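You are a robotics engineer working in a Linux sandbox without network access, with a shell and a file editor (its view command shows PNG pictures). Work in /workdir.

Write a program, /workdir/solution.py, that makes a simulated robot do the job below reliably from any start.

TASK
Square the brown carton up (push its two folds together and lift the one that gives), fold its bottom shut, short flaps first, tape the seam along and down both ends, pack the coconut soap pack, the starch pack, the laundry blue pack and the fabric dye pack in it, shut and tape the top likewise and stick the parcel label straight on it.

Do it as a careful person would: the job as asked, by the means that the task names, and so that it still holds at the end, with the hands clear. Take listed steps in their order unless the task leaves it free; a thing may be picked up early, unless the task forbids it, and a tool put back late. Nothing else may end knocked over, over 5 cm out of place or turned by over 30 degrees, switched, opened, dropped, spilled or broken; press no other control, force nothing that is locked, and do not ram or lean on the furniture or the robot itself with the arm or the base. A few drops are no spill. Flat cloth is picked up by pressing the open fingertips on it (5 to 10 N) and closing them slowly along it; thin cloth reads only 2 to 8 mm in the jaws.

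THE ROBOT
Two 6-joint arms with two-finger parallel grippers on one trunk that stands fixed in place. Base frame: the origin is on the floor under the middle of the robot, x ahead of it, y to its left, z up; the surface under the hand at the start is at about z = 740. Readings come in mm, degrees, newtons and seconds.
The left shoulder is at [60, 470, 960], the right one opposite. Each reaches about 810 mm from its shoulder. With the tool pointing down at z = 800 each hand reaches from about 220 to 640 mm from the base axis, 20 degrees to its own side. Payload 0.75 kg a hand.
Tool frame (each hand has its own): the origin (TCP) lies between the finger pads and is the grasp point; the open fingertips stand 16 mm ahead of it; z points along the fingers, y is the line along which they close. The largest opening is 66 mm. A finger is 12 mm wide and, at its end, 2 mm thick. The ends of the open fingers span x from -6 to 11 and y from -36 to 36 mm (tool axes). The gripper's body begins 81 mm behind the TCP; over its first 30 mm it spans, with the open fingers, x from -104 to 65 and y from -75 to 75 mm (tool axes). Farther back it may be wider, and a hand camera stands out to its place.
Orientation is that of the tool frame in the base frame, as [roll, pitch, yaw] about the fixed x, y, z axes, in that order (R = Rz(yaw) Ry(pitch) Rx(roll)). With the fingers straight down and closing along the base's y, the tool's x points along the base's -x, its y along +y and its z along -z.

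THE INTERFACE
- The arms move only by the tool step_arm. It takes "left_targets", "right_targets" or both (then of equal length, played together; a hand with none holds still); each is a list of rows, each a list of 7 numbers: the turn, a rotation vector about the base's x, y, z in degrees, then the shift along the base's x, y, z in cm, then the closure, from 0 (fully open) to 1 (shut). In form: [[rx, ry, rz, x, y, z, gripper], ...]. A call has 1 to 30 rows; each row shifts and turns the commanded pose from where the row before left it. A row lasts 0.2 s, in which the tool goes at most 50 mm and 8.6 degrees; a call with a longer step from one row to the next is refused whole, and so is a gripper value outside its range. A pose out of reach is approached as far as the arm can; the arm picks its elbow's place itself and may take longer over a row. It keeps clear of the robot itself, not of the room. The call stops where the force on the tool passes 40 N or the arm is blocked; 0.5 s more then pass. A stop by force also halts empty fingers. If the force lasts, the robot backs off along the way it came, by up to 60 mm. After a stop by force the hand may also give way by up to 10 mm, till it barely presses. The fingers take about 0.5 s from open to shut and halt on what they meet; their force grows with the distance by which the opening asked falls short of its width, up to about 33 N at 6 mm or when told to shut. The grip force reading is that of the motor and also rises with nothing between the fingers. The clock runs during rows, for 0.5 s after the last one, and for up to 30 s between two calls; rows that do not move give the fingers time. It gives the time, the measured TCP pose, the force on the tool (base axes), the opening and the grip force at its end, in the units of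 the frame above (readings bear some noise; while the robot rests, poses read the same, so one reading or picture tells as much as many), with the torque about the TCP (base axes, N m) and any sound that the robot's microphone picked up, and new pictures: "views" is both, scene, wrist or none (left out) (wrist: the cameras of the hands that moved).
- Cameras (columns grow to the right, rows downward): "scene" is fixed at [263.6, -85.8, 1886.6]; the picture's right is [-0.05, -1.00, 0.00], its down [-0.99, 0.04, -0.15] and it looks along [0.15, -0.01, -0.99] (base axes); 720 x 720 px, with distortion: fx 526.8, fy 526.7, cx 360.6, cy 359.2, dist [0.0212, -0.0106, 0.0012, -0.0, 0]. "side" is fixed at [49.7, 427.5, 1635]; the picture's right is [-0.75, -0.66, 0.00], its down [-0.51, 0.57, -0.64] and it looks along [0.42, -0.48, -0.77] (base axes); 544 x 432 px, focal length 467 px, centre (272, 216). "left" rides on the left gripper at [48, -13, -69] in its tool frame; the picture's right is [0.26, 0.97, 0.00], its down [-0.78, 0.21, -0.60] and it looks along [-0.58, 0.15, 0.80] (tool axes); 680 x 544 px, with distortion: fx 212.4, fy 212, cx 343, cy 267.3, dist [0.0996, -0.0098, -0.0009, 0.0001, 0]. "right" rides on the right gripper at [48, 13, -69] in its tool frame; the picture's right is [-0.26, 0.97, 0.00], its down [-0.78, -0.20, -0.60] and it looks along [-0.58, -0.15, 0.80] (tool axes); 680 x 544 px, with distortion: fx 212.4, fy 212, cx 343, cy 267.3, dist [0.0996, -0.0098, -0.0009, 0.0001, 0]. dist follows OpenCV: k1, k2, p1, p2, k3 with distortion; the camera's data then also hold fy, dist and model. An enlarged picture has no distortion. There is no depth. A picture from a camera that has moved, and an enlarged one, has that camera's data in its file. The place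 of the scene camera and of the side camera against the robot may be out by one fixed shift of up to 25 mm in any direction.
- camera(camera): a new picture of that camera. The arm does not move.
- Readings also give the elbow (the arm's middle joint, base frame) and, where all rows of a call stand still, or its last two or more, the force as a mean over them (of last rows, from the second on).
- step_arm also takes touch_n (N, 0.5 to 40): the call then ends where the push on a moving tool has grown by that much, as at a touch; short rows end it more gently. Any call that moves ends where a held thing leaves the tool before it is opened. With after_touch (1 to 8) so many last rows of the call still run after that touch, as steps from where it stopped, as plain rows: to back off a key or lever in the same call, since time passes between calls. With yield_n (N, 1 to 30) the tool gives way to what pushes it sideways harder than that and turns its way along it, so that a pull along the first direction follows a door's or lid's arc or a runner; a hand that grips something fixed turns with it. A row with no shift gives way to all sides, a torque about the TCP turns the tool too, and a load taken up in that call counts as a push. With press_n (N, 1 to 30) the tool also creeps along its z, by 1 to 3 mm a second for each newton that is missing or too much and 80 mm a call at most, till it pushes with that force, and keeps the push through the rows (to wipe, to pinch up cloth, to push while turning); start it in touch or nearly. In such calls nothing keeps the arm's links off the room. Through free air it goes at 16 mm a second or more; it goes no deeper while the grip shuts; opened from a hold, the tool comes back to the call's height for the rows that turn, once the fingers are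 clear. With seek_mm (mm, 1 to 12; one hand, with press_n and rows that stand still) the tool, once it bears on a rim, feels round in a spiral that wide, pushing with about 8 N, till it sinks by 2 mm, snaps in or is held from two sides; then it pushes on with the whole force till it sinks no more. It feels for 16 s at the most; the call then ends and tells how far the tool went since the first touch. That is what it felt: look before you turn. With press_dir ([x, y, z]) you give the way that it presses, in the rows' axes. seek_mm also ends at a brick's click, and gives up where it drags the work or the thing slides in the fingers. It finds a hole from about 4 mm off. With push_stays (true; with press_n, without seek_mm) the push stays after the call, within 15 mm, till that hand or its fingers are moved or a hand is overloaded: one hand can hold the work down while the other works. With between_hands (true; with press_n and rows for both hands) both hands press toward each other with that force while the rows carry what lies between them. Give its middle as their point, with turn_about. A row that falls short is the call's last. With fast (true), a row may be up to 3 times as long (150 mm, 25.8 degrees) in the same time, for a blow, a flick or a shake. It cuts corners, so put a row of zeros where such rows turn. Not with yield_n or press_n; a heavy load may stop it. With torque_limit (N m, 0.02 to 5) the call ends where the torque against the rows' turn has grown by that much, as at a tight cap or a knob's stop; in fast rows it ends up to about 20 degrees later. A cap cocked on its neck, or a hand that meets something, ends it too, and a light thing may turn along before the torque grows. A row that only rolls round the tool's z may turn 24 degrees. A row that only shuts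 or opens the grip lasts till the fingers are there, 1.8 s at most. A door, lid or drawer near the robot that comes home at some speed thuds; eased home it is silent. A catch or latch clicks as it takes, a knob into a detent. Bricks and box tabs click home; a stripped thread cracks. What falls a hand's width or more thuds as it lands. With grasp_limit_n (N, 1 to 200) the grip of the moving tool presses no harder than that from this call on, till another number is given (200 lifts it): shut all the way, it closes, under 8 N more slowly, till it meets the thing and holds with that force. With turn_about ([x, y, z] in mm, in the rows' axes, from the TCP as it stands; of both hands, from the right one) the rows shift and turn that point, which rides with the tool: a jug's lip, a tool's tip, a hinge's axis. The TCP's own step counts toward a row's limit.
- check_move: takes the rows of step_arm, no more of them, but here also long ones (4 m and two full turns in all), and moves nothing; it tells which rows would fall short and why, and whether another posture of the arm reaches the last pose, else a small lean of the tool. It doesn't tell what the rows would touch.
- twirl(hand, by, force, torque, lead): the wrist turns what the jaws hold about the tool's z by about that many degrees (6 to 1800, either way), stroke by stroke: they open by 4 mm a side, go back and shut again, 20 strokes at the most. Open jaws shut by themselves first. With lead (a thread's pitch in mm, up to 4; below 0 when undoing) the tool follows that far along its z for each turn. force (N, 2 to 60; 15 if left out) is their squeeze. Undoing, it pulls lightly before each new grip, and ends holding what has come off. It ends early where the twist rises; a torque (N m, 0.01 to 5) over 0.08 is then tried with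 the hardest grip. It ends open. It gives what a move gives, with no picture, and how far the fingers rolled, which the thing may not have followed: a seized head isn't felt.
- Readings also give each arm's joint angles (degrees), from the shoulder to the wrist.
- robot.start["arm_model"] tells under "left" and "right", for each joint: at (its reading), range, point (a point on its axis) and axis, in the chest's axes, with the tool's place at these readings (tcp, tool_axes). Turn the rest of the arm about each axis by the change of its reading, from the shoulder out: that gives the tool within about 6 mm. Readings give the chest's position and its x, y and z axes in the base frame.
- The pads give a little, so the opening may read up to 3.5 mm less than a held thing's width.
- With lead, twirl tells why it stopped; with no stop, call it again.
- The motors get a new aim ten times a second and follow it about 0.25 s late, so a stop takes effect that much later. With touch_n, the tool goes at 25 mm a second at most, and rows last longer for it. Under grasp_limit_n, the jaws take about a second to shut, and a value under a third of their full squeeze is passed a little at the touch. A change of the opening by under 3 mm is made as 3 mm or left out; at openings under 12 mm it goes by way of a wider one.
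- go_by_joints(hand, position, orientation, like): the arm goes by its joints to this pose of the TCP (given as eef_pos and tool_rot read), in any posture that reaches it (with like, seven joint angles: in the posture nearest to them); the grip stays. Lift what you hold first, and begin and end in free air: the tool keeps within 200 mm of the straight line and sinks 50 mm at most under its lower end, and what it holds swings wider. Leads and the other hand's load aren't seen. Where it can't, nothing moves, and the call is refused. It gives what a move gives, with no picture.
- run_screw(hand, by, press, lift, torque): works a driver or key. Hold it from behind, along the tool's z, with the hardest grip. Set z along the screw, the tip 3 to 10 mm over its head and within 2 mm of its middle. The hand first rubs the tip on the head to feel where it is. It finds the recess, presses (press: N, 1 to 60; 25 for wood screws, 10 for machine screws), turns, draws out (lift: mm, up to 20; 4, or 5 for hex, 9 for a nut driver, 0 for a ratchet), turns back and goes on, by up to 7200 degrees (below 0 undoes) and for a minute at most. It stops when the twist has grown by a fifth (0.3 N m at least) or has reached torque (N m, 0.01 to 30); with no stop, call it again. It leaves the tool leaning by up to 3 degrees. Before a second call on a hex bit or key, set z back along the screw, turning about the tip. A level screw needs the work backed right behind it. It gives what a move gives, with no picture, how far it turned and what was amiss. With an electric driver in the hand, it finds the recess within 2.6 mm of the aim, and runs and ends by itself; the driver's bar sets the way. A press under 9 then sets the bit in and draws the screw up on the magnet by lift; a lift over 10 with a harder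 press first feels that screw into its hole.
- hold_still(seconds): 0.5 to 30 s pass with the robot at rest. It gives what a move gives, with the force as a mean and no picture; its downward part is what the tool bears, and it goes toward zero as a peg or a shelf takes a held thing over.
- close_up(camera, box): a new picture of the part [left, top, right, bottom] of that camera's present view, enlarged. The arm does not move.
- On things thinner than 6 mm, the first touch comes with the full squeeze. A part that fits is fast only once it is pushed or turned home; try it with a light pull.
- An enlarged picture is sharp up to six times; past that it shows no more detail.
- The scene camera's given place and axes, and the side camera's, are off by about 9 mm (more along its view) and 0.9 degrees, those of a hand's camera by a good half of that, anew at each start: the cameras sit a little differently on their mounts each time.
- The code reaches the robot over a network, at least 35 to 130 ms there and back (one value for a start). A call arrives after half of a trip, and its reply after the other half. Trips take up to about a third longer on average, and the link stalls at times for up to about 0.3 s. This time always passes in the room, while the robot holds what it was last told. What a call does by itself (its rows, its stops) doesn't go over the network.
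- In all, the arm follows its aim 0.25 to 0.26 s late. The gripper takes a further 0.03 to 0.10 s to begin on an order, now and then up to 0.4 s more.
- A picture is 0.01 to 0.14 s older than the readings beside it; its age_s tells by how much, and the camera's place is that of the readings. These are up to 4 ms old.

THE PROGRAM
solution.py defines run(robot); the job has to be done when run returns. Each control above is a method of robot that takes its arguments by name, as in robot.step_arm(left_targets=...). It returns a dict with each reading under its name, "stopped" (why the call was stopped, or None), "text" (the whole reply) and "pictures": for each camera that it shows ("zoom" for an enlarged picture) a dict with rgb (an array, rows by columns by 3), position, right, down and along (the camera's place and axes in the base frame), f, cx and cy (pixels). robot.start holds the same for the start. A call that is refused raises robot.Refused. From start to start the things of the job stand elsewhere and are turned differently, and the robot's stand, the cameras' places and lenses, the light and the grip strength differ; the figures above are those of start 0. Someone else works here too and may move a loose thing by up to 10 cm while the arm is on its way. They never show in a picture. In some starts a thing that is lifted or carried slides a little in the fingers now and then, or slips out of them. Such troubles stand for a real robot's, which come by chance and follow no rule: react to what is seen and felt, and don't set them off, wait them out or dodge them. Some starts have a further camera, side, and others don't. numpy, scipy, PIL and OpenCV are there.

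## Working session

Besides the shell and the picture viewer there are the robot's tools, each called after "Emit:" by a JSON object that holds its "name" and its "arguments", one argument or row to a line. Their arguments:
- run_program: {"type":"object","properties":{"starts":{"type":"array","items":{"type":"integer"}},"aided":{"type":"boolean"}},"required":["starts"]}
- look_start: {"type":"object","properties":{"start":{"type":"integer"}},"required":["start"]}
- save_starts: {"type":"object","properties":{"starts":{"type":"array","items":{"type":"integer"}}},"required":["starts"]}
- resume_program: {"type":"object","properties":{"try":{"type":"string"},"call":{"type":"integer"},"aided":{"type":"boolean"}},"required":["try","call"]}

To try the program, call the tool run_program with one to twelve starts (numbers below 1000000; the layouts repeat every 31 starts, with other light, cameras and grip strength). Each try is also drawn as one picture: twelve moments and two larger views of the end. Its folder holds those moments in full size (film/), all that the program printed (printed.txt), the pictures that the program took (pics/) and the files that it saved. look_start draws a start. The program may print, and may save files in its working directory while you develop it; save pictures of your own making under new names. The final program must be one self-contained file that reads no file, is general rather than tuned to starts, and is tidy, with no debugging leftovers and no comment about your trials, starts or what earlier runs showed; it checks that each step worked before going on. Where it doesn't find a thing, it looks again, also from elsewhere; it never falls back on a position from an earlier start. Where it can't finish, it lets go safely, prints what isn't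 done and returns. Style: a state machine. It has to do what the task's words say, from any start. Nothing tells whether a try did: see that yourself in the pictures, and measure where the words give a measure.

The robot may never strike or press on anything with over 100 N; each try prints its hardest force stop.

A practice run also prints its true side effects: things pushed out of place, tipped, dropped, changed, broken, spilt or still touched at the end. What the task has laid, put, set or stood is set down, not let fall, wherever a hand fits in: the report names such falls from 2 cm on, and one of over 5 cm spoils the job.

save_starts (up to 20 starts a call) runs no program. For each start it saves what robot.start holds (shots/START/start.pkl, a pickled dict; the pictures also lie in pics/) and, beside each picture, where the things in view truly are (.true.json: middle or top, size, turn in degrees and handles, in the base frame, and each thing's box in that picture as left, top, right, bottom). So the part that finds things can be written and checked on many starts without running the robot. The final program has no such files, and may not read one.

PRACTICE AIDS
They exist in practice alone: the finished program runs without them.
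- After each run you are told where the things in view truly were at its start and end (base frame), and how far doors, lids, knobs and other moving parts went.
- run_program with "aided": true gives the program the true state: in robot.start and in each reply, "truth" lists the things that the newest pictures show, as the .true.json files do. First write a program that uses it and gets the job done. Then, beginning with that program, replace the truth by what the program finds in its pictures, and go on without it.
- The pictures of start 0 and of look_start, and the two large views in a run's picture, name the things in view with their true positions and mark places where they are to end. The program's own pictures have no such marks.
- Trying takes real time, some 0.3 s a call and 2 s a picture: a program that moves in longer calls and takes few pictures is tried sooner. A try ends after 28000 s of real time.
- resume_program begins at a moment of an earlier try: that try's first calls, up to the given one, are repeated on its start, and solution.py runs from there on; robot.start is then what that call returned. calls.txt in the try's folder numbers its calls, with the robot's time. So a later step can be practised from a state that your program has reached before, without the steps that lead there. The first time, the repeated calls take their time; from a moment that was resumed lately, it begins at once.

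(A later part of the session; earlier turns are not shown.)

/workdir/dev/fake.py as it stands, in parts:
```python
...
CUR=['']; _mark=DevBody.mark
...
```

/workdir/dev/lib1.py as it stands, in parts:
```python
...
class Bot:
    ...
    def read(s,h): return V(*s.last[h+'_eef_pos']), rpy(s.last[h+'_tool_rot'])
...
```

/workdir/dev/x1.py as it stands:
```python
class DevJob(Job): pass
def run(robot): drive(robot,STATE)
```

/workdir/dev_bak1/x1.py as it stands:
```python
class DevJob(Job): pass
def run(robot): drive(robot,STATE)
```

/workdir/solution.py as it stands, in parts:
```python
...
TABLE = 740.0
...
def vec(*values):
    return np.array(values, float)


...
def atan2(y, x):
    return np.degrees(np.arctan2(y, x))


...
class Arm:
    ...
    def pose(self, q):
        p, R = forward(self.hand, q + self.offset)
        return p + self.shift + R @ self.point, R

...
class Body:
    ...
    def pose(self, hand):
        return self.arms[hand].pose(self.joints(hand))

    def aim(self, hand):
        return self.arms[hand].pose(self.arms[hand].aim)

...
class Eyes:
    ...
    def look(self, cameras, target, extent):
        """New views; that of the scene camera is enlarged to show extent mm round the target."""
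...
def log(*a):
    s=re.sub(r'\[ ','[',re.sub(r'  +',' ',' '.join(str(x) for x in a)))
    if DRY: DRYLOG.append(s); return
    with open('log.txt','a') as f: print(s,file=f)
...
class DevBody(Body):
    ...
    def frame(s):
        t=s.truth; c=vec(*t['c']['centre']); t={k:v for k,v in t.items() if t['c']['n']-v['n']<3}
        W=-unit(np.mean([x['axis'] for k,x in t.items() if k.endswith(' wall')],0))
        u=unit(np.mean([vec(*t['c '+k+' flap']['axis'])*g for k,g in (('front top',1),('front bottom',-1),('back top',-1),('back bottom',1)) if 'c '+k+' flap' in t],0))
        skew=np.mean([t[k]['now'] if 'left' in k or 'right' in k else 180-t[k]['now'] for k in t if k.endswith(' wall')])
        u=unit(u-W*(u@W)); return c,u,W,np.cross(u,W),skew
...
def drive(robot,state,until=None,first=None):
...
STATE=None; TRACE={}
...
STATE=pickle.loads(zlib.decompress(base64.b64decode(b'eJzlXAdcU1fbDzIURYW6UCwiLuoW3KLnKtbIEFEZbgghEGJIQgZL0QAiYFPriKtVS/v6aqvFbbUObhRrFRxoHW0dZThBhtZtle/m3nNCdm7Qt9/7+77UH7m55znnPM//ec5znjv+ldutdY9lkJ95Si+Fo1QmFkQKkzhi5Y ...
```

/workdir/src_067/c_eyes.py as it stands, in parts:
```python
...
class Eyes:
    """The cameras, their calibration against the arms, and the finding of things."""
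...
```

```bash
cd /workdir && cat dev/shim.py dev/x3.py dev/x4.py mk.py; cat dev/ends.py; cat dev/seam.py
```

```text
# ================= dev shim
import pickle, re, time, base64, io, traceback
from PIL import Image
np.set_printoptions(precision=1,suppress=True,linewidth=160)
DRY=False
def log(*a):
    s=re.sub(r'\[ ','[',re.sub(r'  +',' ',' '.join(str(x) for x in a)))
    if DRY: DRYLOG.append(s); return
    with open('log.txt','a') as f: print(s,file=f)
GL=globals()
def light(t):
    try: return ('T',t.name,[type(c.cell_contents).__name__ for c in t.model.__closure__ or []])
    except Exception: return None
THINGS={}
def remember(f):
    def g(*a,**k):
        t=f(*a,**k); THINGS[id(t)]=(f.__name__,a,k,t); return t
    g.__name__=f.__name__; return g
for _n in ('lying','standing','lying_pack','flat_label','held_label'): GL[_n]=remember(GL[_n])
class Pk(pickle.Pickler):
    def persistent_id(s,o):
        if isinstance(o,Thing): return ('thing',)+THINGS[id(o)][:3] if id(o) in THINGS else ('name',[k for k,v in GL.items() if v is o][0])
        if isinstance(o,type) and GL.get(o.__name__) is o: return ('name',o.__name__)
class Upk(pickle.Unpickler):
    def persistent_load(s,n): return GL[n[1]] if n[0]=='name' else GL[n[1]](*n[2],**n[3])
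def dumps(o): f=io.BytesIO(); Pk(f).dump(o); return f.getvalue()
def brief(r): return {k:v for k,v in r.items() if k.startswith(('left_','right_')) or k=='t'}
class DevBody(Body):
    n=0; truth={}; job=None; quiet=False; cur=''
    def __getstate__(s): return {k:v for k,v in s.__dict__.items() if k not in('robot','reading','states')}
    def call(s,control,**a):
        r=Body.call(s,control,**a); s.n+=1; s.take(r)
        odd={k:v for k,v in r.items() if not k.startswith(('left_','right_','chest','stops so','head pan')) and 'allow a turn' not in k and k not in('t','text','pictures','truth') and v}
        if odd: log(f'  NOTE#{s.n}',str(odd)[:200])
        return r
    def take(s,r):
        if r.get('truth'): s.truth={**s.truth,**{t['name'].replace('brown carton','c').replace('blue tape ',''):dict(t,n=s.n) for t in r['truth']}}
    def mark(s,name):
        if DRY: return
        if not hasattr(s,'states'): s.states={}
        s.cur=name; s.stamp=s.reading['t']; s.stampq=s.joints('right'); s.states[s.n]=(name,dumps(s.job)); pickle.dump(s.states,open('states.pkl','wb')); log(f'== {name} @{s.n} t{s.reading["t"]:.0f}')
    def play(s,paths):
        try: Body.play(s,paths)
        finally:
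            if not DRY and not s.quiet and len(next(iter(paths.values())))>1: log(f"#{s.n}",*[f"{h[0]} p{s.pose(h)[0].round().astype(int)} e{s.miss(h).round().astype(int)} F{vec(*s.reading[h+'_contact_force']).round().astype(int)} g{s.opening(h):.0f}" for h in paths if np.linalg.norm(s.miss(h))>0 ])
        if not DRY and not s.quiet and s.cur in TRACE: TRACE[s.cur](s.job)
    def grip(s,h,c,**k):
        t=s.reading['t']; w=Body.grip(s,h,c,**k); log(f"#{s.n} grip {h[0]} {c:.2f} -> {w} F{s.reading[h+'_gripper_force']} {s.reading['t']-t:.1f}s"); return w
    def swing(s,*a,**k):
        was=s.quiet; s.quiet=True
        try: Body.swing(s,*a,**k)
        finally: s.quiet=was
    def snap(s,name,P=None,mm=260):
        if DRY: return
        e=s.job.eyes; was=e.keep; e.keep=False; v=e.look(['scene'],vec(400,-30,830) if P is None else P,mm)[0]; e.keep=was
        Image.fromarray(np.clip(v.rgb,0,255).astype('u1')).save(f'p{s.n:03d}_{name}.png'); s.tell()
    def flaps(s): return ' '.join(f"{k[2:].replace(' bottom','B').replace(' top','T').replace(' flap','').replace(' wall','W').replace('left','l').replace('right','r').replace('front','f').replace('back','b')}{v['now']:.0f}" for k,v in sorted(s.truth.items()) if 'now' in v and abs(v['now'])>4 and s.n-v['n']<4)
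    def tell(s):
        t=s.truth
        if t: log('  T',s.flaps(),*[(n,[int(x) for x in t[n]['centre']],t[n].get('yaw'),t[n].get('tilt')) for n in ('c','gun') if n in t])
    def frame(s):
        t=s.truth; c=vec(*t['c']['centre']); t={k:v for k,v in t.items() if t['c']['n']-v['n']<3}
        W=-unit(np.mean([x['axis'] for k,x in t.items() if k.endswith(' wall')],0))
        u=unit(np.mean([vec(*t['c '+k+' flap']['axis'])*g for k,g in (('front top',1),('front bottom',-1),('back top',-1),('back bottom',1)) if 'c '+k+' flap' in t],0))
        skew=np.mean([t[k]['now'] if 'left' in k or 'right' in k else 180-t[k]['now'] for k in t if k.endswith(' wall')])
        u=unit(u-W*(u@W)); return c,u,W,np.cross(u,W),skew
    def true_place(s,thing):
        t=s.truth
        if thing.name=='carton':
            if len(thing.usual)==1: return Place(*t['c']['centre'][:2],t['c']['yaw'])
            c,u,w,n,skew=s.frame(); return Place(*(c+n*76.75+u*75*cos(skew))[:2],wrap(atan2(u[1],u[0])+45,180)-45)
        if thing.name=='tape gun': return Place(*t['gun']['handles'][0][:2],t['gun']['yaw'])
        if thing.name=='label': return Place(*t['parcel label']['centre'][:2],t['parcel label']['yaw']+90)
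        return Place(*t[thing.name]['centre'][:2],t[thing.name]['yaw'])
class DevEyes(Eyes):
    keep=True
    def __getstate__(s):
        d=dict(s.__dict__); d['scene']=dict(s.scene,rgb=s.scene['rgb'].shape); del d['overview']; return d
    def view(s,camera,picture):
        v=Eyes.view(s,camera,picture); b=s.body
        if s.keep and not DRY and picture is not s.scene and s.greys:
            Image.fromarray(picture['rgb']).save(f'L{b.n:03d}_{camera}.png')
            with open('looks.pkl','ab') as f: pickle.dump((b.n,camera,{k:x for k,x in picture.items() if k!='rgb'},brief(b.reading),b.truth),f)
        return v
    def tell(s,tag,g):
        b=s.body; err=''
        try:
            T=b.true_place(g.thing)
            if hasattr(s,'gauge'): A,B=s.gauge; T=Place(*A.at(*B.local(T.centre)[:2])[:2],T.heading+A.heading-B.heading)
            err=f"err {T.local(g.place.centre)[:2]} {wrap(g.place.heading-T.heading,180):.1f}"+(' | '+b.flaps() if g.thing.name=='carton' else '')
        except Exception: pass
        log(f"  {tag}#{b.n} {g.thing.name[:7]} {g.place.centre[:2].round().astype(int)} {g.place.heading:.0f} {np.round(g.shape).astype(int) if len(g.shape) else ''} s{g.support:.2f} d{g.doubt:.1f}",err)
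    def locate(s,*a):
        s.inner=True; g=Eyes.locate(s,*a); s.inner=False; s.tell('see',g); return g
    def refine(s,*a):
        g=Eyes.refine(s,*a)
        if not getattr(s,'inner',0): s.tell('conf',g)
        return g
    def adjust(s,K,views,edges):
        r=Eyes.adjust(s,K,views,edges); log(f'  cal {r[0]:.2f} n{len(edges)}',*[x for a in s.body.arms.values() for x in (a.offset,a.shift)],s.scene_error)
        if s.body.truth: s.gauge=r[1],s.body.true_place(lying(2)); log('  gauge',(s.gauge[0].centre-s.gauge[1].centre)[:2],round(s.gauge[0].heading-s.gauge[1].heading,1))
        return r
    def taped(s,view,K,end,h):
        r=Eyes.taped(s,view,K,end,h); log('  taped',end,h,r); return r
    def gun_in_hand(s,hold):
        r=Eyes.gun_in_hand(s,hold); b=s.body; tr=''
        if 'gun' in b.truth and b.truth['gun']['n']==b.n:
            t=b.truth['gun']; p,R=b.pose('right'); p=p-R@b.arms['right'].point; H=R.T@(vec(*t['handles'][0])-p); d=R.T@(vec(*t['centre'])-vec(*t['handles'][0]))
            tr=f"true {H} {atan2(d[2],d[0]):.1f} side {atan2(d[1],np.hypot(d[0],d[2]))+10.5:.1f}"
        log(f'  inhand#{b.n}',r and f"{r[0]} {atan2(r[1][2,0],r[1][0,0]):.1f} side {90-np.degrees(np.arccos(r[1][1,0])):.1f}",tr); return r
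Body_,Eyes_=Body,Eyes
def boot(robot,state):
    if state:
        def off(c):
            b=c[1].body; b.reading=robot.start
            if hasattr(b,'stamp'): return abs(b.stamp-robot.start['t'])+np.abs(b.stampq-b.joints('right')).sum()
            return sum(np.abs(b.arms[h].aim-b.joints(h)).sum() for h in HANDS)
        Arm.load=[]; name,job=min([(n,Upk(io.BytesIO(d)).load()) for n,d in state],key=off); b=job.body; b.robot=robot; b.reading=robot.start; e=job.eyes
        e.scene['rgb']=np.zeros(e.scene['rgb'],'u1'); e.overview=e.view('scene',e.scene)
        if not hasattr(job,'done'):
            job.done=set(STEPS[:3] +STEPS[3:3+len(job.packed)] if job.face=='top' else STEPS[:2]); job.gun_home=job.seen['tape gun'].place; job.gun_handled=True; job.taping=False
            for a in b.arms.values(): a.load=[]; a.adrift=False
        return job,name
    job=DevJob.__new__(DevJob); b=DevBody(robot); b.job=job; b.take(robot.start); e=DevEyes(b)
    GL['Body'],GL['Eyes']=lambda r:b,lambda x:e
    try: job.__init__(robot)
    finally: GL['Body'],GL['Eyes']=Body_,Eyes_
    return job,'get_ready'
class Stop(Exception): pass
def drive(robot,state,until=None,first=None):
    job,name=boot(robot,state); b=job.body
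    def marked(f):
        def g(self,*a):
            b.mark(f.__name__ if not a else f'{f.__name__}:{a[0].__name__}')
            if until and until(self,f.__name__): raise Stop
            try: return f(self,*a)
            except Trouble as e:
                log('TROUBLE',f.__name__,e); b.snap('trouble',mm=330); raise
        g.__name__=f.__name__; return g
    for n in STATES: setattr(DevJob,n,marked(getattr(DevJob,n)))
    name=first or name
    try: work(job,job.recover(getattr(job,name[8:])) if name.startswith('recover:') else getattr(job,name))
    except Stop: pass
    except Exception: log('CRASH',traceback.format_exc()[-600:])
    b.mark('end'); log('UNDONE',[x for x in STEPS if x not in job.done]); b.snap('end',mm=200); return job
STATES='get_ready calibrate survey size_up make_room square stand_up fold_short_flaps fold_long_flaps fetch_gun hold_flaps start_tape round_edge shift_hold tape_seam tape_far_end cut_tape clear_seam lay_gun_down tidy_gun check_seam turn_over check_turn spread_flaps fetch_pack stow_pack fetch_label lay_label press_label recover give_up'.split()
STATE=None; TRACE={}
def gunlog(job,tag='',look=True):
    b=job.body
    if look: e=job.eyes; e.keep=False; v=e.look(['scene'],job.carton.at(z=150),230)[0]; e.keep=True; Image.fromarray(np.clip(v.rgb,0,255).astype('u1')).save(f'g{b.n:03d}.png')
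    g=b.truth['gun']; K=b.true_place(standing('top',0,0)); top=SEAM_HEIGHT[job.face]
    H,C=K.local(vec(*g['handles'][0])),K.local(vec(*g['centre'])); d=C-H; T=atan2(d[0],-d[2])-10.5
    r=H+vec(235*sin(T)-33*cos(T),d[1]*2.5,-235*cos(T)-33*sin(T)-top)
    p,R=b.pose('right'); A=job.carton.local(p)-Z*top; gx=R@job.gun_axes[:,0]
    log('  G',tag,'true',r.round(),round(T),'arm',A.round(),round(atan2(gx@job.carton.u,-gx[2])),'K',job.carton.local(K.centre)[:2].round(),round(K.heading-job.carton.heading),'g',b.opening('right'),'side',round(atan2(d[1],np.hypot(d[0],d[2]))),'tip',round(atan2(b.frame()[2]@K.u,abs(b.frame()[2][2])),1))
class DevJob(Job): pass
for n in ('tape_far_end','cut_tape'): TRACE[n]=gunlog
def run(robot): drive(robot,STATE)
class DevJob(Job): pass
_play=DevBody.play
def play(s,paths):
    if s.cur!='turn_over' or s.quiet or len(paths)<2: return _play(s,paths)
    N=len(paths['left'])
    for i in range(0,N,6):
        _play(s,{h:p[i:i+6] for h,p in paths.items()})
        if N<8: continue
        e=s.job.eyes; e.keep=False; v=e.look(['scene'],vec(380,-20,900),230)[0]; e.keep=True; Image.fromarray(np.clip(v.rgb,0,255).astype('u1')).save(f'g{s.n:03d}.png')
        c,u,w,n,skew=s.frame(); L=lambda h:np.array([u,n,w])@(s.pose(h)[0]-c); R=s.pose('left')[1]
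        log('  roll',round(atan2(u[2],abs(w[2])*np.sign(w[2]))),'n',(n*57).round(),'l',L('left').round(),'r',L('right').round(),'y.n',round(57*R[:,1]@n,1),'y',round(atan2(R[:,1]@w,R[:,1]@u)))
DevBody.play=play
def run(robot): drive(robot,STATE,until=lambda j,n:n in('spread_flaps','recover'))
"""mk.py exp.py [run call]...: builds solution.py from src + shim + experiment (+ saved states for resumes)"""
import sys,pickle,base64,glob,os,zlib
def build(exp): return ''.join(open(f).read() for f in sorted(glob.glob('src/*.py'))+['dev/shim.py'])+open(exp).read()
if __name__=='__main__':
    src=build(sys.argv[1]); A=sys.argv[2:]
    if A:
        st=[pickle.load(open((f'runs/{r}' if os.path.isdir(f'runs/{r}') else glob.glob(f'runs/{r}*')[0])+'/states.pkl','rb'))[int(c)] for r,c in zip(A[::2],A[1::2])]
        src+=f"import zlib\nSTATE=pickle.loads(zlib.decompress(base64.b64decode({base64.b64encode(zlib.compress(pickle.dumps(st)))!r})))\n"
    open('solution.py','w').write(src)
"""ends.py run starts...: rectified end walls from the two hand looks that close each check_seam"""
exec(open('dev/off.py').read())
run=sys.argv[1]; cols=[]; DATA=[]
for s in sys.argv[2:]:
    r=Run(f'{run}_start{s}'); keys=sorted(r.states); col=[]
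    for face in ('bottom','top'):
        ks=[k for k in keys if r.states[k][0]=='check_seam' and r.job(k).face==face]
        if not ks: col+=[np.zeros((90,140,3),'u1')]*2; continue
        nxt=min(k for k in keys if k>ks[-1]); ns=[n for n in sorted(r.L) if ks[-1]<n<=nxt][-2:]; j=r.job(nxt); V=r.views(*ns,job=j); K=j.carton; top=SEAM_HEIGHT[face]
        for v in V:
            a,b=np.meshgrid(np.arange(-70,70,1.),np.arange(-5,85,1.)); P=K.placed(np.stack([0*a+SIDE[v.camera]*END_WALL,a,top-b],-1)); px=v.project(P)
            raw=sample(v.rgb,px); DATA.append((s,face,v.camera,raw,sample(v.free,px)))
            im=np.clip(raw*110/np.median(raw),0,255).astype('u1'); im[5+np.arange(0,80,10),:5]=255; cv2.putText(im,s,(112,86),0,.4,(255,255,255),1); col.append(im)
    cols.append(np.concatenate(col))
pickle.dump(DATA,open(f'v/ends_{run}.pkl','wb')); sheet(cols,len(cols),140)
"""seam.py run face starts...: rectified views of the taped seam (top, near end, far end) from the check_seam looks"""
exec(open('dev/off.py').read())
run,face=sys.argv[1:3]; ims=[]
for s in sys.argv[3:]:
    r=Run(f'{run}_start{s}'); ks=[k for k,v in sorted(r.states.items()) if v[0]=='check_seam' and r.job(k).face==face]
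    if not ks: continue
    ns=[n for n in sorted(r.L) if n>ks[-1]][:3]; V=r.views(*ns); j=r.j
    K=j.eyes.locate(V,[standing(face,90,90,3)],j.carton,(130,130),range(-48,49,6)).place; top=SEAM_HEIGHT[face]
    a,b=np.meshgrid(np.arange(-85,85,1.),np.arange(-113.5-80,113.5+80,1.)); out=np.clip(np.abs(b)-113.5,0,None)
    P=K.placed(np.stack([np.clip(-b,-113.5,113.5),-a,top-out],-1)); im=np.zeros(P.shape,'f4')
    for m,nrm in ((out==0,Z),((out>0)&(b<0),K.u),((out>0)&(b>0),-K.u)):
        c=P[m].mean(0); v=max(V,key=lambda v:unit(v.position-c)@nrm*v.focal[0]/np.linalg.norm(v.position-c)*(sample(v.free,v.project(P))[m].mean()+.05))
        im[m]=(sample(v.rgb,v.project(P))*150/v.grey)[m]
    im=np.clip(im,0,255).astype('u1'); cv2.putText(im,s,(3,14),0,.5,(255,255,255),1); ims.append(im)
sheet(ims,len(ims),170)
```

```bash
cd /workdir && python3 dev/forces.py 066 | tail -20; cat dev/forces.py; sed -n 1,60p dev/fake.py
```

```text
square l 32(63) 31(62) 31(39) 30(55) 29(69)
square r 38(55) 31(62) 30(67) 30(64) 30(61)
fold_short_flaps l 28(69) 26(39) 25(66) 23(64) 22(68)
fold_short_flaps r 29(64) 29(61) 27(69) 27(67) 27(56)
fold_long_flaps l 33(69) 32(67) 31(64) 29(63) 29(62)
fold_long_flaps r 34(69) 31(67) 30(56) 29(62) 28(61)
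hold_flaps l 32(56) 31(66) 31(62) 30(69) 30(61)
shift_hold l 29(62) 28(68) 28(66) 27(65) 27(64)
tape_far_end r 31(64) 31(61) 31(39) 25(66) 25(56)
cut_tape r 32(64) 32(61) 31(66) 30(56) 30(39)
turn_over l 29(66) 27(56) 26(64) 25(63) 25(62)
turn_over r 32(63) 26(66) 26(61) 25(67) 25(55)
fetch_pack l 28(68) 25(66) 25(55) 20(64) 14(56)
lay_label l 28(68) 24(61) 24(56) 23(62) 22(69)
import sys,re,glob,numpy as np,collections
best=collections.defaultdict(list)
for f in sorted(glob.glob(f'runs/{sys.argv[1]}_start*/log.txt')):
    s=re.search(r'start(\d+)',f)[1]; cur=''; m=collections.defaultdict(float)
    for l in open(f):
        if l.startswith('=='): cur=l.split()[1]
        for h,F in re.findall(r'([lr]) p\[[^]]*\] e\[[^]]*\] F\[([^]]*)\]',l): m[cur,h]=max(m[cur,h],np.linalg.norm([float(x) for x in F.split()]))
    for k,v in m.items(): best[k].append((round(v),s))
for k,v in best.items():
    v.sort(reverse=True)
    if v[0][0]>=28: print(*k,*[f'{a}({b})' for a,b in v[:5]])
"""smoke test of solution.py with a kinematic robot and a scripted, rendered world: python3 dev/fake.py [start]"""
import sys,os,json,glob
st=int(sys.argv[1]) if len(sys.argv)>1 else 15
W='/workdir'; exec(open(W+'/solution.py').read()); LAY=pickle.load(open(W+'/dev/layouts.pkl','rb'))[st]
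os.makedirs(f'/tmp/fake{st}',exist_ok=True); os.chdir(f'/tmp/fake{st}'); [os.remove(f) for f in glob.glob('*')]
Rot=Rotation; WORLD={}; PAINT={BROWN:(170,125,80),BLUE:(40,80,170),GREEN:(120,170,120),YELLOW:(200,180,60),RED:(180,50,50),WHITE:(250,250,250),None:(60,60,60)}
class Robot:
    class Refused(Exception): pass
    def __init__(s):
        s.start=pickle.load(open(f'{W}/shots/{st}/start.pkl','rb')); s.start.pop('truth',0)
        s.P={h:(np.array(s.start[h+'_eef_pos']),Rot.from_euler('xyz',s.start[h+'_tool_rot'],degrees=True).as_matrix()) for h in HANDS}; s.t=0
        s.lens={h:(s.P[h][1].T@(s.start['pictures'][h]['position']-s.P[h][0]),s.P[h][1].T@axes_of(s.start['pictures'][h])) for h in HANDS}
        for p in s.start['pictures'].values(): p['rgb']=np.full_like(p['rgb'],150)
    def rep(s,pics={}):
        r=dict(t=s.t,stopped=None,text='',pictures=pics,heard='rip' if CUR[0] in('start_tape','round_edge','tape_seam','tape_far_end') else 'snap' if CUR[0]=='cut_tape' else None)
        for h,(p,R) in s.P.items():
            q=inverse(h,p,R); w={'stand_up':3,'fetch_pack':48,'stow_pack':48,'fetch_label':0,'lay_label':0}.get(CUR[0],22)
            r.update({h+'_eef_pos':list(p),h+'_tool_rot':list(Rot.from_matrix(R).as_euler('xyz',degrees=True)),h+'_joint angles':list(np.insert(q+sag(h,q),2,0)),h+'_contact_force':[0,0,0],h+'_wrist_torque':[0,0,0],h+'_grip_width':w,h+'_gripper_force':0})
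        return r
    def go_by_joints(s,hand,position,orientation,like=None): s.P[hand]=np.array(position),Rot.from_euler('xyz',orientation,degrees=True).as_matrix(); return s.rep()
    def step_arm(s,left_targets=None,right_targets=None,**k):
        json.dumps([left_targets,right_targets,k])
        for h,rows in (('left',left_targets),('right',right_targets)):
            for r in rows or []:
                assert np.linalg.norm(r[:3])<=8.6 and np.linalg.norm(r[3:6])<=5 and 0<=r[6]<=1 and len(rows)<=30
                p,R=s.P[h]; s.P[h]=p+np.array(r[3:6])*10,Rot.from_rotvec(r[:3],degrees=True).as_matrix()@R
        s.t+=.2*len(left_targets or right_targets)+.6; return s.rep()
    def hold_still(s,seconds): s.t+=seconds; return s.rep()
    def draw(s,c):
        c['rgb']=np.full(c['rgb'].shape,150,'u1'); v=View('',c,c['position'],axes_of(c))
        for parts in WORLD.values():
            for col,V in parts:
                V=(V[:,None]+(V-V[:,None])*vec(0,.25,.5)[:,None,None,None]).reshape(-1,3); V=V[v.rays(V)[1]>10]
                if len(V)>2: cv2.fillConvexPoly(c['rgb'],cv2.convexHull((v.project(V)*8).astype(np.int32)),PAINT[col],shift=3)
        return c
    def camera(s,camera):
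        c=dict(s.start['pictures'][camera]); c.pop('dist',0)
        if camera in HANDS:
            q=inverse(camera,*s.P[camera]); p,R=forward(camera,q+sag(camera,q)); c['position']=p+R@s.lens[camera][0]; c['right'],c['down'],c['along']=(R@s.lens[camera][1]).T
        return s.rep({camera:s.draw(c)})
    def close_up(s,camera,box):
        json.dumps(box); c=dict(s.start['pictures'][camera]); k=720/(box[2]-box[0]); c.pop('dist',0); c.pop('fy',0)
        c.update(f=c['f']*k,cx=(c['cx']-box[0])*k,cy=(c['cy']-box[1])*k,rgb=np.zeros((720,720,3))); return s.rep({'zoom':s.draw(c)})
CUR=['']; _mark=DevBody.mark
def mark(s,n): CUR[0]=n; _mark(s,n)
DevBody.mark=mark; _find=Job.find; _check=Job.check_gun
def find(s,things,near,*a):
    t=things[0]; shape=np.array(t.usual)
    if t.name=='carton': P=(Place(*LAY['c']) if shape[0]<5 else near.moved(-5)) if len(shape)==1 else s.station.moved(turned=4 if shape[1]>40 else 0)
    elif t.name=='tape gun': P=s.gun_aside if CUR[0]=='make_room' or CUR[0]=='fetch_gun' and s.face=='bottom' else Place(*LAY['gun']).moved(-93.7,-17.3)
    elif t.name=='label': P=near if CUR[0] in('lay_label','press_label') else Place(*LAY['lab'][:2],LAY['lab'][2]+90)
    else: P=Place(*LAY['packs'][t.name.split()[-2]])
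    if CUR[0]=='stow_pack': n=s.next_pack(); WORLD[n]=lying_pack(n).model(P.moved(*PACKING[n][:2]),[])
    WORLD[t.name]=t.model(P,shape); return _find(s,things,near,*a)
def check(s):
    p,R=s.body.pose('right'); p=p-R@s.body.arms['right'].point; G=R@s.gun_axes; WORLD['tape gun']=tape_gun(p-G@GUN_GRIP,G); _check(s); del WORLD['tape gun']
_miss=Body.miss
Body.miss=lambda s,h: _miss(s,h)*(CUR[0]!='turn_over')
Job.find=find; Job.check_gun=check
t0=time.time(); run(Robot()); L=open('log.txt').read().splitlines()
```

```bash
cd /workdir && python3 mk.py dev/x1.py && sed -n 60,70p dev/fake.py && timeout 500 python3 dev/fake.py 15 2>&1 | tail -8 | cut -c1-400
```

```text
t0=time.time(); run(Robot()); L=open('log.txt').read().splitlines()
print(*[l[:150] for l in L if l.startswith(('TROU','CRASH')) or len(sys.argv)>2 and l.startswith((' see',' conf',' cal',' inh'))],sep='\n'); print(*L[-8:],sep='\n'); print('cpu',time.time()-t0)
#352 r p[457 -381 845] e[-2 0 -7] F[0 0 0] g22
#353 r p[409 -382 735] e[-8 -1 -10] F[0 0 0] g22
#354 grip r 0.25 -> 22 F0 1.0s
#355 r p[420 -378 875] e[4 3 8] F[0 0 0] g22
#356 r p[408 -379 1019] e[0 2 9] F[0 0 0] g22
== end @358 t675
UNDONE ['tape the bottom', 'pack the coconut soap pack', 'pack the starch pack', 'pack the laundry blue pack', 'pack the fabric dye pack', 'fold the top shut', 'tape the top', 'put the tape gun back', 'stick the label on']
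cpu 19.429835557937622
```

```bash
cd /workdir && python3 - <<'E'
s=open('dev/fake.py').read()
s=s.replace("Job.find=find;","_taped=Eyes.taped; Eyes.taped=lambda *a:_taped(*a) or True\nJob.find=find;")
open('dev/fake.py','w').write(s)
E
timeout 500 python3 dev/fake.py 15 2>&1 | tail -4 | cut -c1-300; python3 mk.py dev/x4.py 066_start63 201; ls runs | tail -3
```

```text
#356 r p[408 -379 1019] e[0 2 9] F[0 0 0] g22
== end @358 t675
UNDONE ['tape the bottom', 'pack the coconut soap pack', 'pack the starch pack', 'pack the laundry blue pack', 'pack the fabric dye pack', 'fold the top shut', 'tape the top', 'put the tape gun back', 'stick the label on']
cpu 17.93014693260193
066_start68
066_start69
067_start63
```

```bash
cd /workdir && grep -n "TROUBLE\|taped\|CRASH" /tmp/fake15/log.txt | head -8; grep -n "Job.find=" dev/fake.py | cut -c1-150
```

```text
106:TROUBLE start_tape the tape did not take hold
166:TROUBLE start_tape the tape did not take hold
226:TROUBLE start_tape the tape did not take hold
286:TROUBLE start_tape the tape did not take hold
60:Job.find=find; Job.check_gun=check
```

```bash
cd /workdir && sed -n 90,107p /tmp/fake15/log.txt | cut -c1-150; python3 - <<'E'
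s=open('dev/fake.py').read()
s=s.replace("(CUR[0]!='turn_over')","(CUR[0] not in('turn_over','start_tape','tape_far_end'))")
open('dev/fake.py','w').write(s)
E
python3 mk.py dev/x1.py; timeout 500 python3 dev/fake.py 15 2>&1 | tail -4 | cut -c1-300; python3 mk.py dev/x4.py 066_start63 201
```

```text
 NOTE#169 {'heard': 'rip'}
#169 r p[497 -117 858] e[-2 2 -7] F[0 0 0] g22
 NOTE#170 {'heard': 'rip'}
 inhand#170 None 
 NOTE#171 {'heard': 'rip'}
#171 r p[448 -77 882] e[-8 13 3] F[0 0 0] g22
 NOTE#172 {'heard': 'rip'}
#172 r p[449 -78 946] e[-7 11 22] F[0 0 0] g22
 NOTE#173 {'heard': 'rip'}
#173 r p[497 -117 858] e[-2 2 -7] F[0 0 0] g22
 NOTE#174 {'heard': 'rip'}
 inhand#174 None 
 NOTE#175 {'heard': 'rip'}
#175 r p[444 -74 886] e[-8 12 3] F[0 0 0] g22
 NOTE#176 {'heard': 'rip'}
#176 r p[445 -75 949] e[-7 11 22] F[0 0 0] g22
TROUBLE start_tape the tape did not take hold
 NOTE#177 {'heard': 'rip'}
 see#494 label [398 8] -29 s1.00 d0.2 
== end @494 t894
UNDONE []
cpu 20.440210819244385
```

Emit:
{"name": "resume_program", "arguments": {
  "try": "066_start63",
  "call": 201,
  "aided": true
}}

```text
start 63: the program ran to its end; ended at 487 s after 51 calls; force stops 0; side effects: none; picture: runs/068_start63/film.png
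truly, at the start (base frame, mm): brown carton middle [471.0, -69.0, 742.0], turned -98.0 degrees; coconut soap pack middle [592.0, 258.0, 762.0], turned -145.0 degrees; brown carton inside top [427.0, -63.0, 818.0], turned -98.0 degrees; starch pack middle [541.0, 330.0, 761.0], turned -145.0 degrees; laundry blue pack middle [487.0, 184.0, 759.0], turned -145.0 degrees; fabric dye pack middle [436.0, 256.0, 758.0], turned -145.0 degrees; parcel label middle [486.0, -620.0, 815.0], turned -89.0 degrees; brown carton back bottom flap middle [362.0, -205.0, 751.0], turned to 0.0 degrees (shut 90.0, open 0.0); goods tray middle [514.0, 257.0, 745.0], turned 125.0 degrees; brown carton left bottom flap middle [392.0, -22.0, 748.0], turned to 0.0 degrees (shut 90.0, open 0.0); brown carton front bottom flap middle [383.0, -56.0, 742.0], turned to 0.0 degrees (shut 90.0, open 0.0); brown carton back wall middle [449.0, -217.0, 751.0], turned to 178.0 degrees (shut 90.0, open 0.0); brown carton left wall middle [476.0, -34.0, 748.0], turned to 2.0 degrees (shut 90.0, open 0.0); brown carton back top flap middle [537.0, -230.0, 751.0], turned to 0.0 degrees (shut 90.0, open 0.0); brown carton left top flap middle [560.0, -46.0, 748.0], turned to 0.0 degrees (shut 90.0, open 0.0); brown carton front top flap middle [559.0, -82.0, 742.0], turned to 0.0 degrees (shut 90.0, open 0.0)
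truly, at the end (base frame, mm): brown carton middle [332.0, -79.0, 792.0], turned 147.0 degrees; coconut soap pack middle [592.0, 258.0, 762.0], turned -145.0 degrees; brown carton inside top [374.0, -15.0, 748.0], turned 147.0 degrees; starch pack middle [541.0, 330.0, 761.0], turned -145.0 degrees; laundry blue pack middle [487.0, 184.0, 759.0], turned -145.0 degrees; fabric dye pack middle [436.0, 256.0, 758.0], turned -145.0 degrees; parcel label middle [486.0, -620.0, 815.0], turned -89.0 degrees; blue tape gun middle [489.0, -405.0, 769.0], turned 16.0 degrees; brown carton front top flap middle [332.0, -79.0, 881.0], turned to 0.4 degrees (shut 90.0, open 0.0); brown carton back top flap middle [418.0, 47.0, 881.0], turned to 1.2 degrees (shut 90.0, open 0.0); brown carton right top flap middle [282.0, 45.0, 877.0], turned to 0.0 degrees (shut 90.0, open 0.0); brown carton left top flap middle [469.0, -77.0, 877.0], turned to -0.0 degrees (shut 90.0, open 0.0); label feeder middle [512.0, -619.0, 777.0], turned -89.0 degrees; goods tray middle [514.0, 257.0, 745.0], turned 125.0 degrees; brown carton back wall middle [419.0, 48.0, 792.0], turned to 88.9 degrees (shut 90.0, open 0.0); brown carton left wall middle [469.0, -77.0, 792.0], turned to 91.1 degrees (shut 90.0, open 0.0)
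truly, parts that move: brown carton back bottom flap turns from 90 (shut) to 0 (open) degrees: 0 at the start, 0 to 90.8 on the way, 90.6 at the end; brown carton left bottom flap turns from 90 (shut) to 0 (open) degrees: 0 at the start, 0 to 100.2 on the way, 96.4 at the end; brown carton front bottom flap turns from 90 (shut) to 0 (open) degrees: 0 at the start, 0 to 90.9 on the way, 90.7 at the end; brown carton back wall turns from 90 (shut) to 0 (open) degrees: 178 at the start, 88.9 to 178 on the way, 88.9 at the end; brown carton left wall turns from 90 (shut) to 0 (open) degrees: 2 at the start, 2 to 91.1 on the way, 91.1 at the end; brown carton back top flap turns from 90 (shut) to 0 (open) degrees: 0 at the start, 0 to 1.8 on the way, 1.2 at the end; brown carton left top flap turns from 90 (shut) to 0 (open) degrees: 0 at the start, 0 to 0 on the way, -0 at the end; brown carton front top flap turns from 90 (shut) to 0 (open) degrees: 0 at the start, 0 to 0.7 on the way, 0.4 at the end
```

```bash
cd /workdir && cut -c1-130 runs/068_start63/log.txt | grep -v "^#" | tail -22
```

```text
 roll 180 n [30. 48. -0.] l [2. 163. 35.] r [0. 0. 32.] y.n 0.2 y -180
 roll -179 n [29. 48. 6.] l [1. 159. 36.] r [-1. 0. 31.] y.n 0.2 y 179
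 roll 174 n [27. 50. 4.] l [1. 159. 32.] r [-0. 0. 32.] y.n -0.7 y 167
 roll 143 n [27. 50. 1.] l [-2. 160. 32.] r [-1. 1. 33.] y.n -0.4 y 163
 roll 119 n [27. 50. 0.] l [3. 159. 33.] r [3. 0. 33.] y.n -0.3 y 151
 roll 71 n [28. 50. 1.] l [-7. 159. 31.] r [-7. 0. 33.] y.n -0.5 y 163
 roll 35 n [27. 50. 2.] l [-7. 160. 27.] r [-8. 0. 30.] y.n 0.0 y 163
 roll 23 n [27. 50. 1.] l [-4. 159. 26.] r [-5. 0. 29.] y.n 0.4 y 157
 roll 16 n [31. 48. 1.] l [-11. 161. 29.] r [-9. 1. 29.] y.n -0.2 y 163
 roll 9 n [31. 48. -0.] l [-10. 161. 28.] r [-7. 0. 28.] y.n -0.1 y 171
 roll 0 n [31. 48. 0.] l [-11. 161. 28.] r [-8. 1. 28.] y.n -0.1 y 179
 roll 0 n [31. 48. 0.] l [-13. 171. 29.] r [-11. -6. 30.] y.n 0.4 y 179
 roll 0 n [31. 48. 0.] l [-11. 177. 29.] r [-11. -13. 31.] y.n 0.4 y 180
 roll 0 n [31. 48. 0.] l [-12. 190. 117.] r [-12. -23. 118.] y.n 0.5 y 180
 roll 0 n [31. 48. 0.] l [-10. 194. 163.] r [-11. -29. 162.] y.n 0.2 y 180
== check_turn @243 t468
 see#247 carton [380 -12] -35 [90 -2 -1 5 1] s0.90 d0.2 err [-0.5 2.2] -0.9 | bW89 lW91
 taped -1 32 True
== spread_flaps @251 t487
== end @251 t487
UNDONE ['pack the coconut soap pack', 'pack the starch pack', 'pack the laundry blue pack', 'pack the fabric dye pack', 'fold the 
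 T bB91 bW89 fB91 lW91 rB100 rW91 ('c', [332, -79, 792], 147.0, 90) ('gun', [489, -405, 769], 16.0, 0)
```

```bash
cd /workdir
cat > dev/x5.py <<'E'
class DevJob(Job): pass
for n in ('tape_far_end',): TRACE[n]=gunlog
def rolllog(job):
    s=job.body
    if s.aim('left')[0][2]<TABLE+92 or not s.arms['left'].push.any() or not s.truth: return
    e=job.eyes; e.keep=False; v=e.look(['scene'],vec(380,-20,900),230)[0]; e.keep=True; Image.fromarray(np.clip(v.rgb,0,255).astype('u1')).save(f'g{s.n:03d}.png')
    c,u,w,n,skew=s.frame(); L=lambda h:np.array([u,n,w])@(s.pose(h)[0]-c); R=s.pose('left')[1]
    log('  roll',round(atan2(u[2],w[2])),'l',L('left').round(),'r',L('right').round(),'y.n',round(57*R[:,1]@n,1),'y',round(atan2(R[:,1]@w,R[:,1]@u)))
TRACE['turn_over']=rolllog
def run(robot): drive(robot,STATE)
E
python3 mk.py dev/x5.py && python3 -m py_compile solution.py && echo ok
```

```text
ok
```

Emit:
{"name": "run_program", "arguments": {
  "starts": [39,65,70,71,72,73,77,79,88,89,90,91],
  "aided": true
}}

```text
start 39: the program ran to its end; ended at 1003 s after 520 calls; force stops 6, the hardest at 40 N; side effects: tape gun on the floor; picture: runs/069_start39/film.png
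truly, at the start (base frame, mm): brown carton middle [421.0, 91.0, 742.0], turned -83.0 degrees; coconut soap pack middle [595.0, 307.0, 762.0], turned -170.0 degrees; brown carton inside top [377.0, 86.0, 818.0], turned -83.0 degrees; starch pack middle [580.0, 393.0, 761.0], turned -170.0 degrees; laundry blue pack middle [469.0, 285.0, 759.0], turned -170.0 degrees; fabric dye pack middle [454.0, 371.0, 758.0], turned -170.0 degrees; parcel label middle [378.0, -420.0, 815.0], turned -84.0 degrees; goods tray middle [524.0, 339.0, 745.0], turned 100.0 degrees; brown carton back bottom flap middle [350.0, -68.0, 751.0], turned to 0.0 degrees (shut 90.0, open 0.0); brown carton back wall middle [439.0, -58.0, 751.0], turned to 178.0 degrees (shut 90.0, open 0.0); brown carton front bottom flap middle [333.0, 81.0, 742.0], turned to 0.0 degrees (shut 90.0, open 0.0); brown carton left wall middle [417.0, 126.0, 748.0], turned to 2.0 degrees (shut 90.0, open 0.0); brown carton left bottom flap middle [333.0, 116.0, 748.0], turned to 0.0 degrees (shut 90.0, open 0.0); brown carton left top flap middle [502.0, 135.0, 748.0], turned to 0.0 degrees (shut 90.0, open 0.0); blue tape gun middle [424.0, -241.0, 769.0], turned 3.0 degrees; brown carton back top flap middle [527.0, -48.0, 751.0], turned to 0.0 degrees (shut 90.0, open 0.0)
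truly, at the end (base frame, mm): brown carton middle [335.0, -79.0, 792.0], turned 148.0 degrees; coconut soap pack middle [402.0, -75.0, 765.0], turned 150.0 degrees; brown carton inside top [376.0, -14.0, 748.0], turned 148.0 degrees; starch pack middle [438.0, -15.0, 764.0], turned 148.0 degrees; laundry blue pack middle [322.0, -16.0, 762.0], turned 147.0 degrees; fabric dye pack middle [358.0, 39.0, 761.0], turned 148.0 degrees; parcel label middle [378.0, -420.0, 815.0], turned -84.0 degrees; label feeder middle [403.0, -417.0, 777.0], turned -84.0 degrees; brown carton front top flap middle [355.0, -47.0, 843.0], turned to 90.4 degrees (shut 90.0, open 0.0); brown carton back top flap middle [398.0, 18.0, 843.0], turned to 90.4 degrees (shut 90.0, open 0.0); brown carton right top flap middle [314.0, 25.0, 838.0], turned to 91.4 degrees (shut 90.0, open 0.0); brown carton left top flap middle [439.0, -54.0, 838.0], turned to 91.1 degrees (shut 90.0, open 0.0); goods tray middle [526.0, 334.0, 745.0], turned 100.0 degrees; brown carton back wall middle [418.0, 50.0, 792.0], turned to 89.8 degrees (shut 90.0, open 0.0); brown carton left wall middle [471.0, -75.0, 792.0], turned to 90.2 degrees (shut 90.0, open 0.0); brown carton right wall middle [282.0, 46.0, 792.0], turned to 90.2 degrees (shut 90.0, open 0.0)
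truly, parts that move: brown carton back bottom flap turns from 90 (shut) to 0 (open) degrees: 0 at the start, -7.1 to 91 on the way, 90 at the end; brown carton back wall turns from 90 (shut) to 0 (open) degrees: 178 at the start, 45 to 178 on the way, 89.8 at the end; brown carton front bottom flap turns from 90 (shut) to 0 (open) degrees: 0 at the start, -1.5 to 90.9 on the way, 90 at the end; brown carton left wall turns from 90 (shut) to 0 (open) degrees: 2 at the start, 2 to 135 on the way, 90.2 at the end; brown carton left bottom flap turns from 90 (shut) to 0 (open) degrees: 0 at the start, 0 to 163.3 on the way, 89.7 at the end; brown carton left top flap turns from 90 (shut) to 0 (open) degrees: 0 at the start, 0 to 136.7 on the way, 91.1 at the end; brown carton back top flap turns from 90 (shut) to 0 (open) degrees: 0 at the start, -79.5 to 90.8 on the way, 90.4 at the end; brown carton front top flap turns from 90 (shut) to 0 (open) degrees: 0 at the start, -67 to 90.8 on the way, 90.4 at the end
fetch_pack: the laundry blue pack is not in the fingers.
tape_far_end: stopped in row 4 (right hand): the force on the tool passed its limit at 40 N (the readings are from after the stop); the commanded pose is now the measured one.
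tape_far_end: stopped in row 3 (right hand): the force on the tool passed its limit at 40 N (the readings are from after the stop); the commanded pose is now the measured one.
tape_far_end: stopped in row 4 (right hand): the force on the tool passed its limit at 40 N (the readings are from after the stop); the commanded pose is now the measured one.
tape_far_end: stopped in row 4 (right hand): the force on the tool passed its limit at 40 N (the readings are from after the stop); the commanded pose is now the measured one.
While letting go: stopped in row 4 (right hand): the force on the tool passed its limit at 40 N (the readings are from after the stop); the commanded pose is now the measured one.

start 65: the program ran to its end; ended at 980 s after 498 calls; force stops 0; side effects: none; picture: runs/069_start65/film.png
truly, at the start (base frame, mm): brown carton middle [416.0, -8.0, 742.0], turned -86.0 degrees; coconut soap pack middle [645.0, 218.0, 762.0], turned -168.0 degrees; brown carton inside top [372.0, -11.0, 818.0], turned -86.0 degrees; starch pack middle [627.0, 304.0, 761.0], turned -168.0 degrees; laundry blue pack middle [520.0, 191.0, 759.0], turned -168.0 degrees; fabric dye pack middle [501.0, 277.0, 758.0], turned -168.0 degrees; parcel label middle [451.0, -530.0, 815.0], turned -76.0 degrees; brown carton back bottom flap middle [338.0, -164.0, 751.0], turned to 0.0 degrees (shut 90.0, open 0.0); brown carton front bottom flap middle [327.0, -14.0, 742.0], turned to 0.0 degrees (shut 90.0, open 0.0); brown carton back wall middle [427.0, -157.0, 751.0], turned to 178.0 degrees (shut 90.0, open 0.0); brown carton left bottom flap middle [329.0, 21.0, 748.0], turned to 0.0 degrees (shut 90.0, open 0.0); brown carton left wall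 middle [414.0, 27.0, 748.0], turned to 2.0 degrees (shut 90.0, open 0.0); goods tray middle [573.0, 247.0, 745.0], turned 102.0 degrees; brown carton back top flap middle [515.0, -151.0, 751.0], turned to 0.0 degrees (shut 90.0, open 0.0); brown carton front top flap middle [505.0, -2.0, 742.0], turned to 0.0 degrees (shut 90.0, open 0.0); brown carton left top flap middle [498.0, 33.0, 748.0], turned to 0.0 degrees (shut 90.0, open 0.0)
truly, at the end (base frame, mm): brown carton middle [323.0, -76.0, 792.0], turned 150.0 degrees; coconut soap pack middle [391.0, -71.0, 765.0], turned 151.0 degrees; brown carton inside top [362.0, -9.0, 748.0], turned 150.0 degrees; starch pack middle [423.0, -9.0, 764.0], turned 151.0 degrees; laundry blue pack middle [304.0, -9.0, 762.0], turned 148.0 degrees; fabric dye pack middle [337.0, 47.0, 761.0], turned 150.0 degrees; parcel label middle [377.0, 20.0, 845.0], turned -120.0 degrees; blue tape gun middle [428.0, -333.0, 769.0], turned -6.0 degrees; label feeder middle [476.0, -524.0, 777.0], turned -76.0 degrees; brown carton back top flap middle [382.0, 23.0, 843.0], turned to 90.3 degrees (shut 90.0, open 0.0); brown carton front top flap middle [342.0, -43.0, 843.0], turned to 90.3 degrees (shut 90.0, open 0.0); brown carton right top flap middle [299.0, 27.0, 839.0], turned to 90.0 degrees (shut 90.0, open 0.0); brown carton left top flap middle [426.0, -47.0, 839.0], turned to 90.0 degrees (shut 90.0, open 0.0); brown carton back wall middle [402.0, 56.0, 792.0], turned to 89.6 degrees (shut 90.0, open 0.0); brown carton right wall middle [266.0, 47.0, 792.0], turned to 90.4 degrees (shut 90.0, open 0.0); brown carton left wall middle [459.0, -66.0, 792.0], turned to 90.4 degrees (shut 90.0, open 0.0)
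truly, parts that move: brown carton back bottom flap turns from 90 (shut) to 0 (open) degrees: 0 at the start, -6.9 to 90.8 on the way, 90 at the end; brown carton front bottom flap turns from 90 (shut) to 0 (open) degrees: 0 at the start, -1.5 to 90.8 on the way, 90 at the end; brown carton back wall turns from 90 (shut) to 0 (open) degrees: 178 at the start, 45 to 178 on the way, 89.6 at the end; brown carton left bottom flap turns from 90 (shut) to 0 (open) degrees: 0 at the start, 0 to 164.6 on the way, 89.7 at the end; brown carton left wall turns from 90 (shut) to 0 (open) degrees: 2 at the start, 2 to 135 on the way, 90.4 at the end; brown carton back top flap turns from 90 (shut) to 0 (open) degrees: 0 at the start, -75.5 to 90.7 on the way, 90.3 at the end; brown carton front top flap turns from 90 (shut) to 0 (open) degrees: 0 at the start, -64.2 to 90.6 on the way, 90.3 at the end; brown carton left top flap turns from 90 (shut) to 0 (open) degrees: 0 at the start, 0 to 136.8 on the way, 90 at the end

start 70: the program ran to its end; ended at 1247 s after 696 calls; force stops 6, the hardest at 40 N; side effects: tape gun is still touched; picture: runs/069_start70/film.png
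truly, at the start (base frame, mm): brown carton middle [421.0, 91.0, 742.0], turned -83.0 degrees; coconut soap pack middle [595.0, 307.0, 762.0], turned -170.0 degrees; brown carton inside top [377.0, 86.0, 818.0], turned -83.0 degrees; starch pack middle [580.0, 393.0, 761.0], turned -170.0 degrees; laundry blue pack middle [469.0, 285.0, 759.0], turned -170.0 degrees; fabric dye pack middle [454.0, 371.0, 758.0], turned -170.0 degrees; parcel label middle [378.0, -420.0, 815.0], turned -84.0 degrees; brown carton back bottom flap middle [350.0, -68.0, 751.0], turned to 0.0 degrees (shut 90.0, open 0.0); brown carton back wall middle [439.0, -58.0, 751.0], turned to 178.0 degrees (shut 90.0, open 0.0); brown carton front bottom flap middle [333.0, 81.0, 742.0], turned to 0.0 degrees (shut 90.0, open 0.0); blue tape gun middle [424.0, -241.0, 769.0], turned 3.0 degrees; brown carton back top flap middle [527.0, -48.0, 751.0], turned to 0.0 degrees (shut 90.0, open 0.0); brown carton left bottom flap middle [333.0, 116.0, 748.0], turned to 0.0 degrees (shut 90.0, open 0.0); brown carton left wall middle [417.0, 126.0, 748.0], turned to 2.0 degrees (shut 90.0, open 0.0); goods tray middle [524.0, 339.0, 745.0], turned 100.0 degrees; brown carton front top flap middle [510.0, 101.0, 742.0], turned to 0.0 degrees (shut 90.0, open 0.0)
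truly, at the end (base frame, mm): brown carton middle [330.0, -77.0, 792.0], turned 145.0 degrees; coconut soap pack middle [400.0, -78.0, 765.0], turned 149.0 degrees; brown carton inside top [373.0, -14.0, 748.0], turned 145.0 degrees; starch pack middle [436.0, -17.0, 764.0], turned 148.0 degrees; laundry blue pack middle [317.0, -11.0, 762.0], turned 145.0 degrees; fabric dye pack middle [355.0, 43.0, 761.0], turned 145.0 degrees; parcel label middle [378.0, -425.0, 815.0], turned -83.0 degrees; label feeder middle [403.0, -421.0, 777.0], turned -83.0 degrees; brown carton front top flap middle [351.0, -45.0, 843.0], turned to 90.5 degrees (shut 90.0, open 0.0); brown carton right top flap middle [313.0, 28.0, 837.0], turned to 93.6 degrees (shut 90.0, open 0.0); brown carton left top flap middle [434.0, -55.0, 837.0], turned to 93.0 degrees (shut 90.0, open 0.0); brown carton back top flap middle [396.0, 18.0, 843.0], turned to 90.5 degrees (shut 90.0, open 0.0); goods tray middle [524.0, 339.0, 745.0], turned 100.0 degrees; brown carton left wall middle [466.0, -77.0, 792.0], turned to 90.1 degrees (shut 90.0, open 0.0); brown carton back wall middle [417.0, 49.0, 792.0], turned to 89.9 degrees (shut 90.0, open 0.0); brown carton right wall middle [282.0, 50.0, 792.0], turned to 90.1 degrees (shut 90.0, open 0.0)
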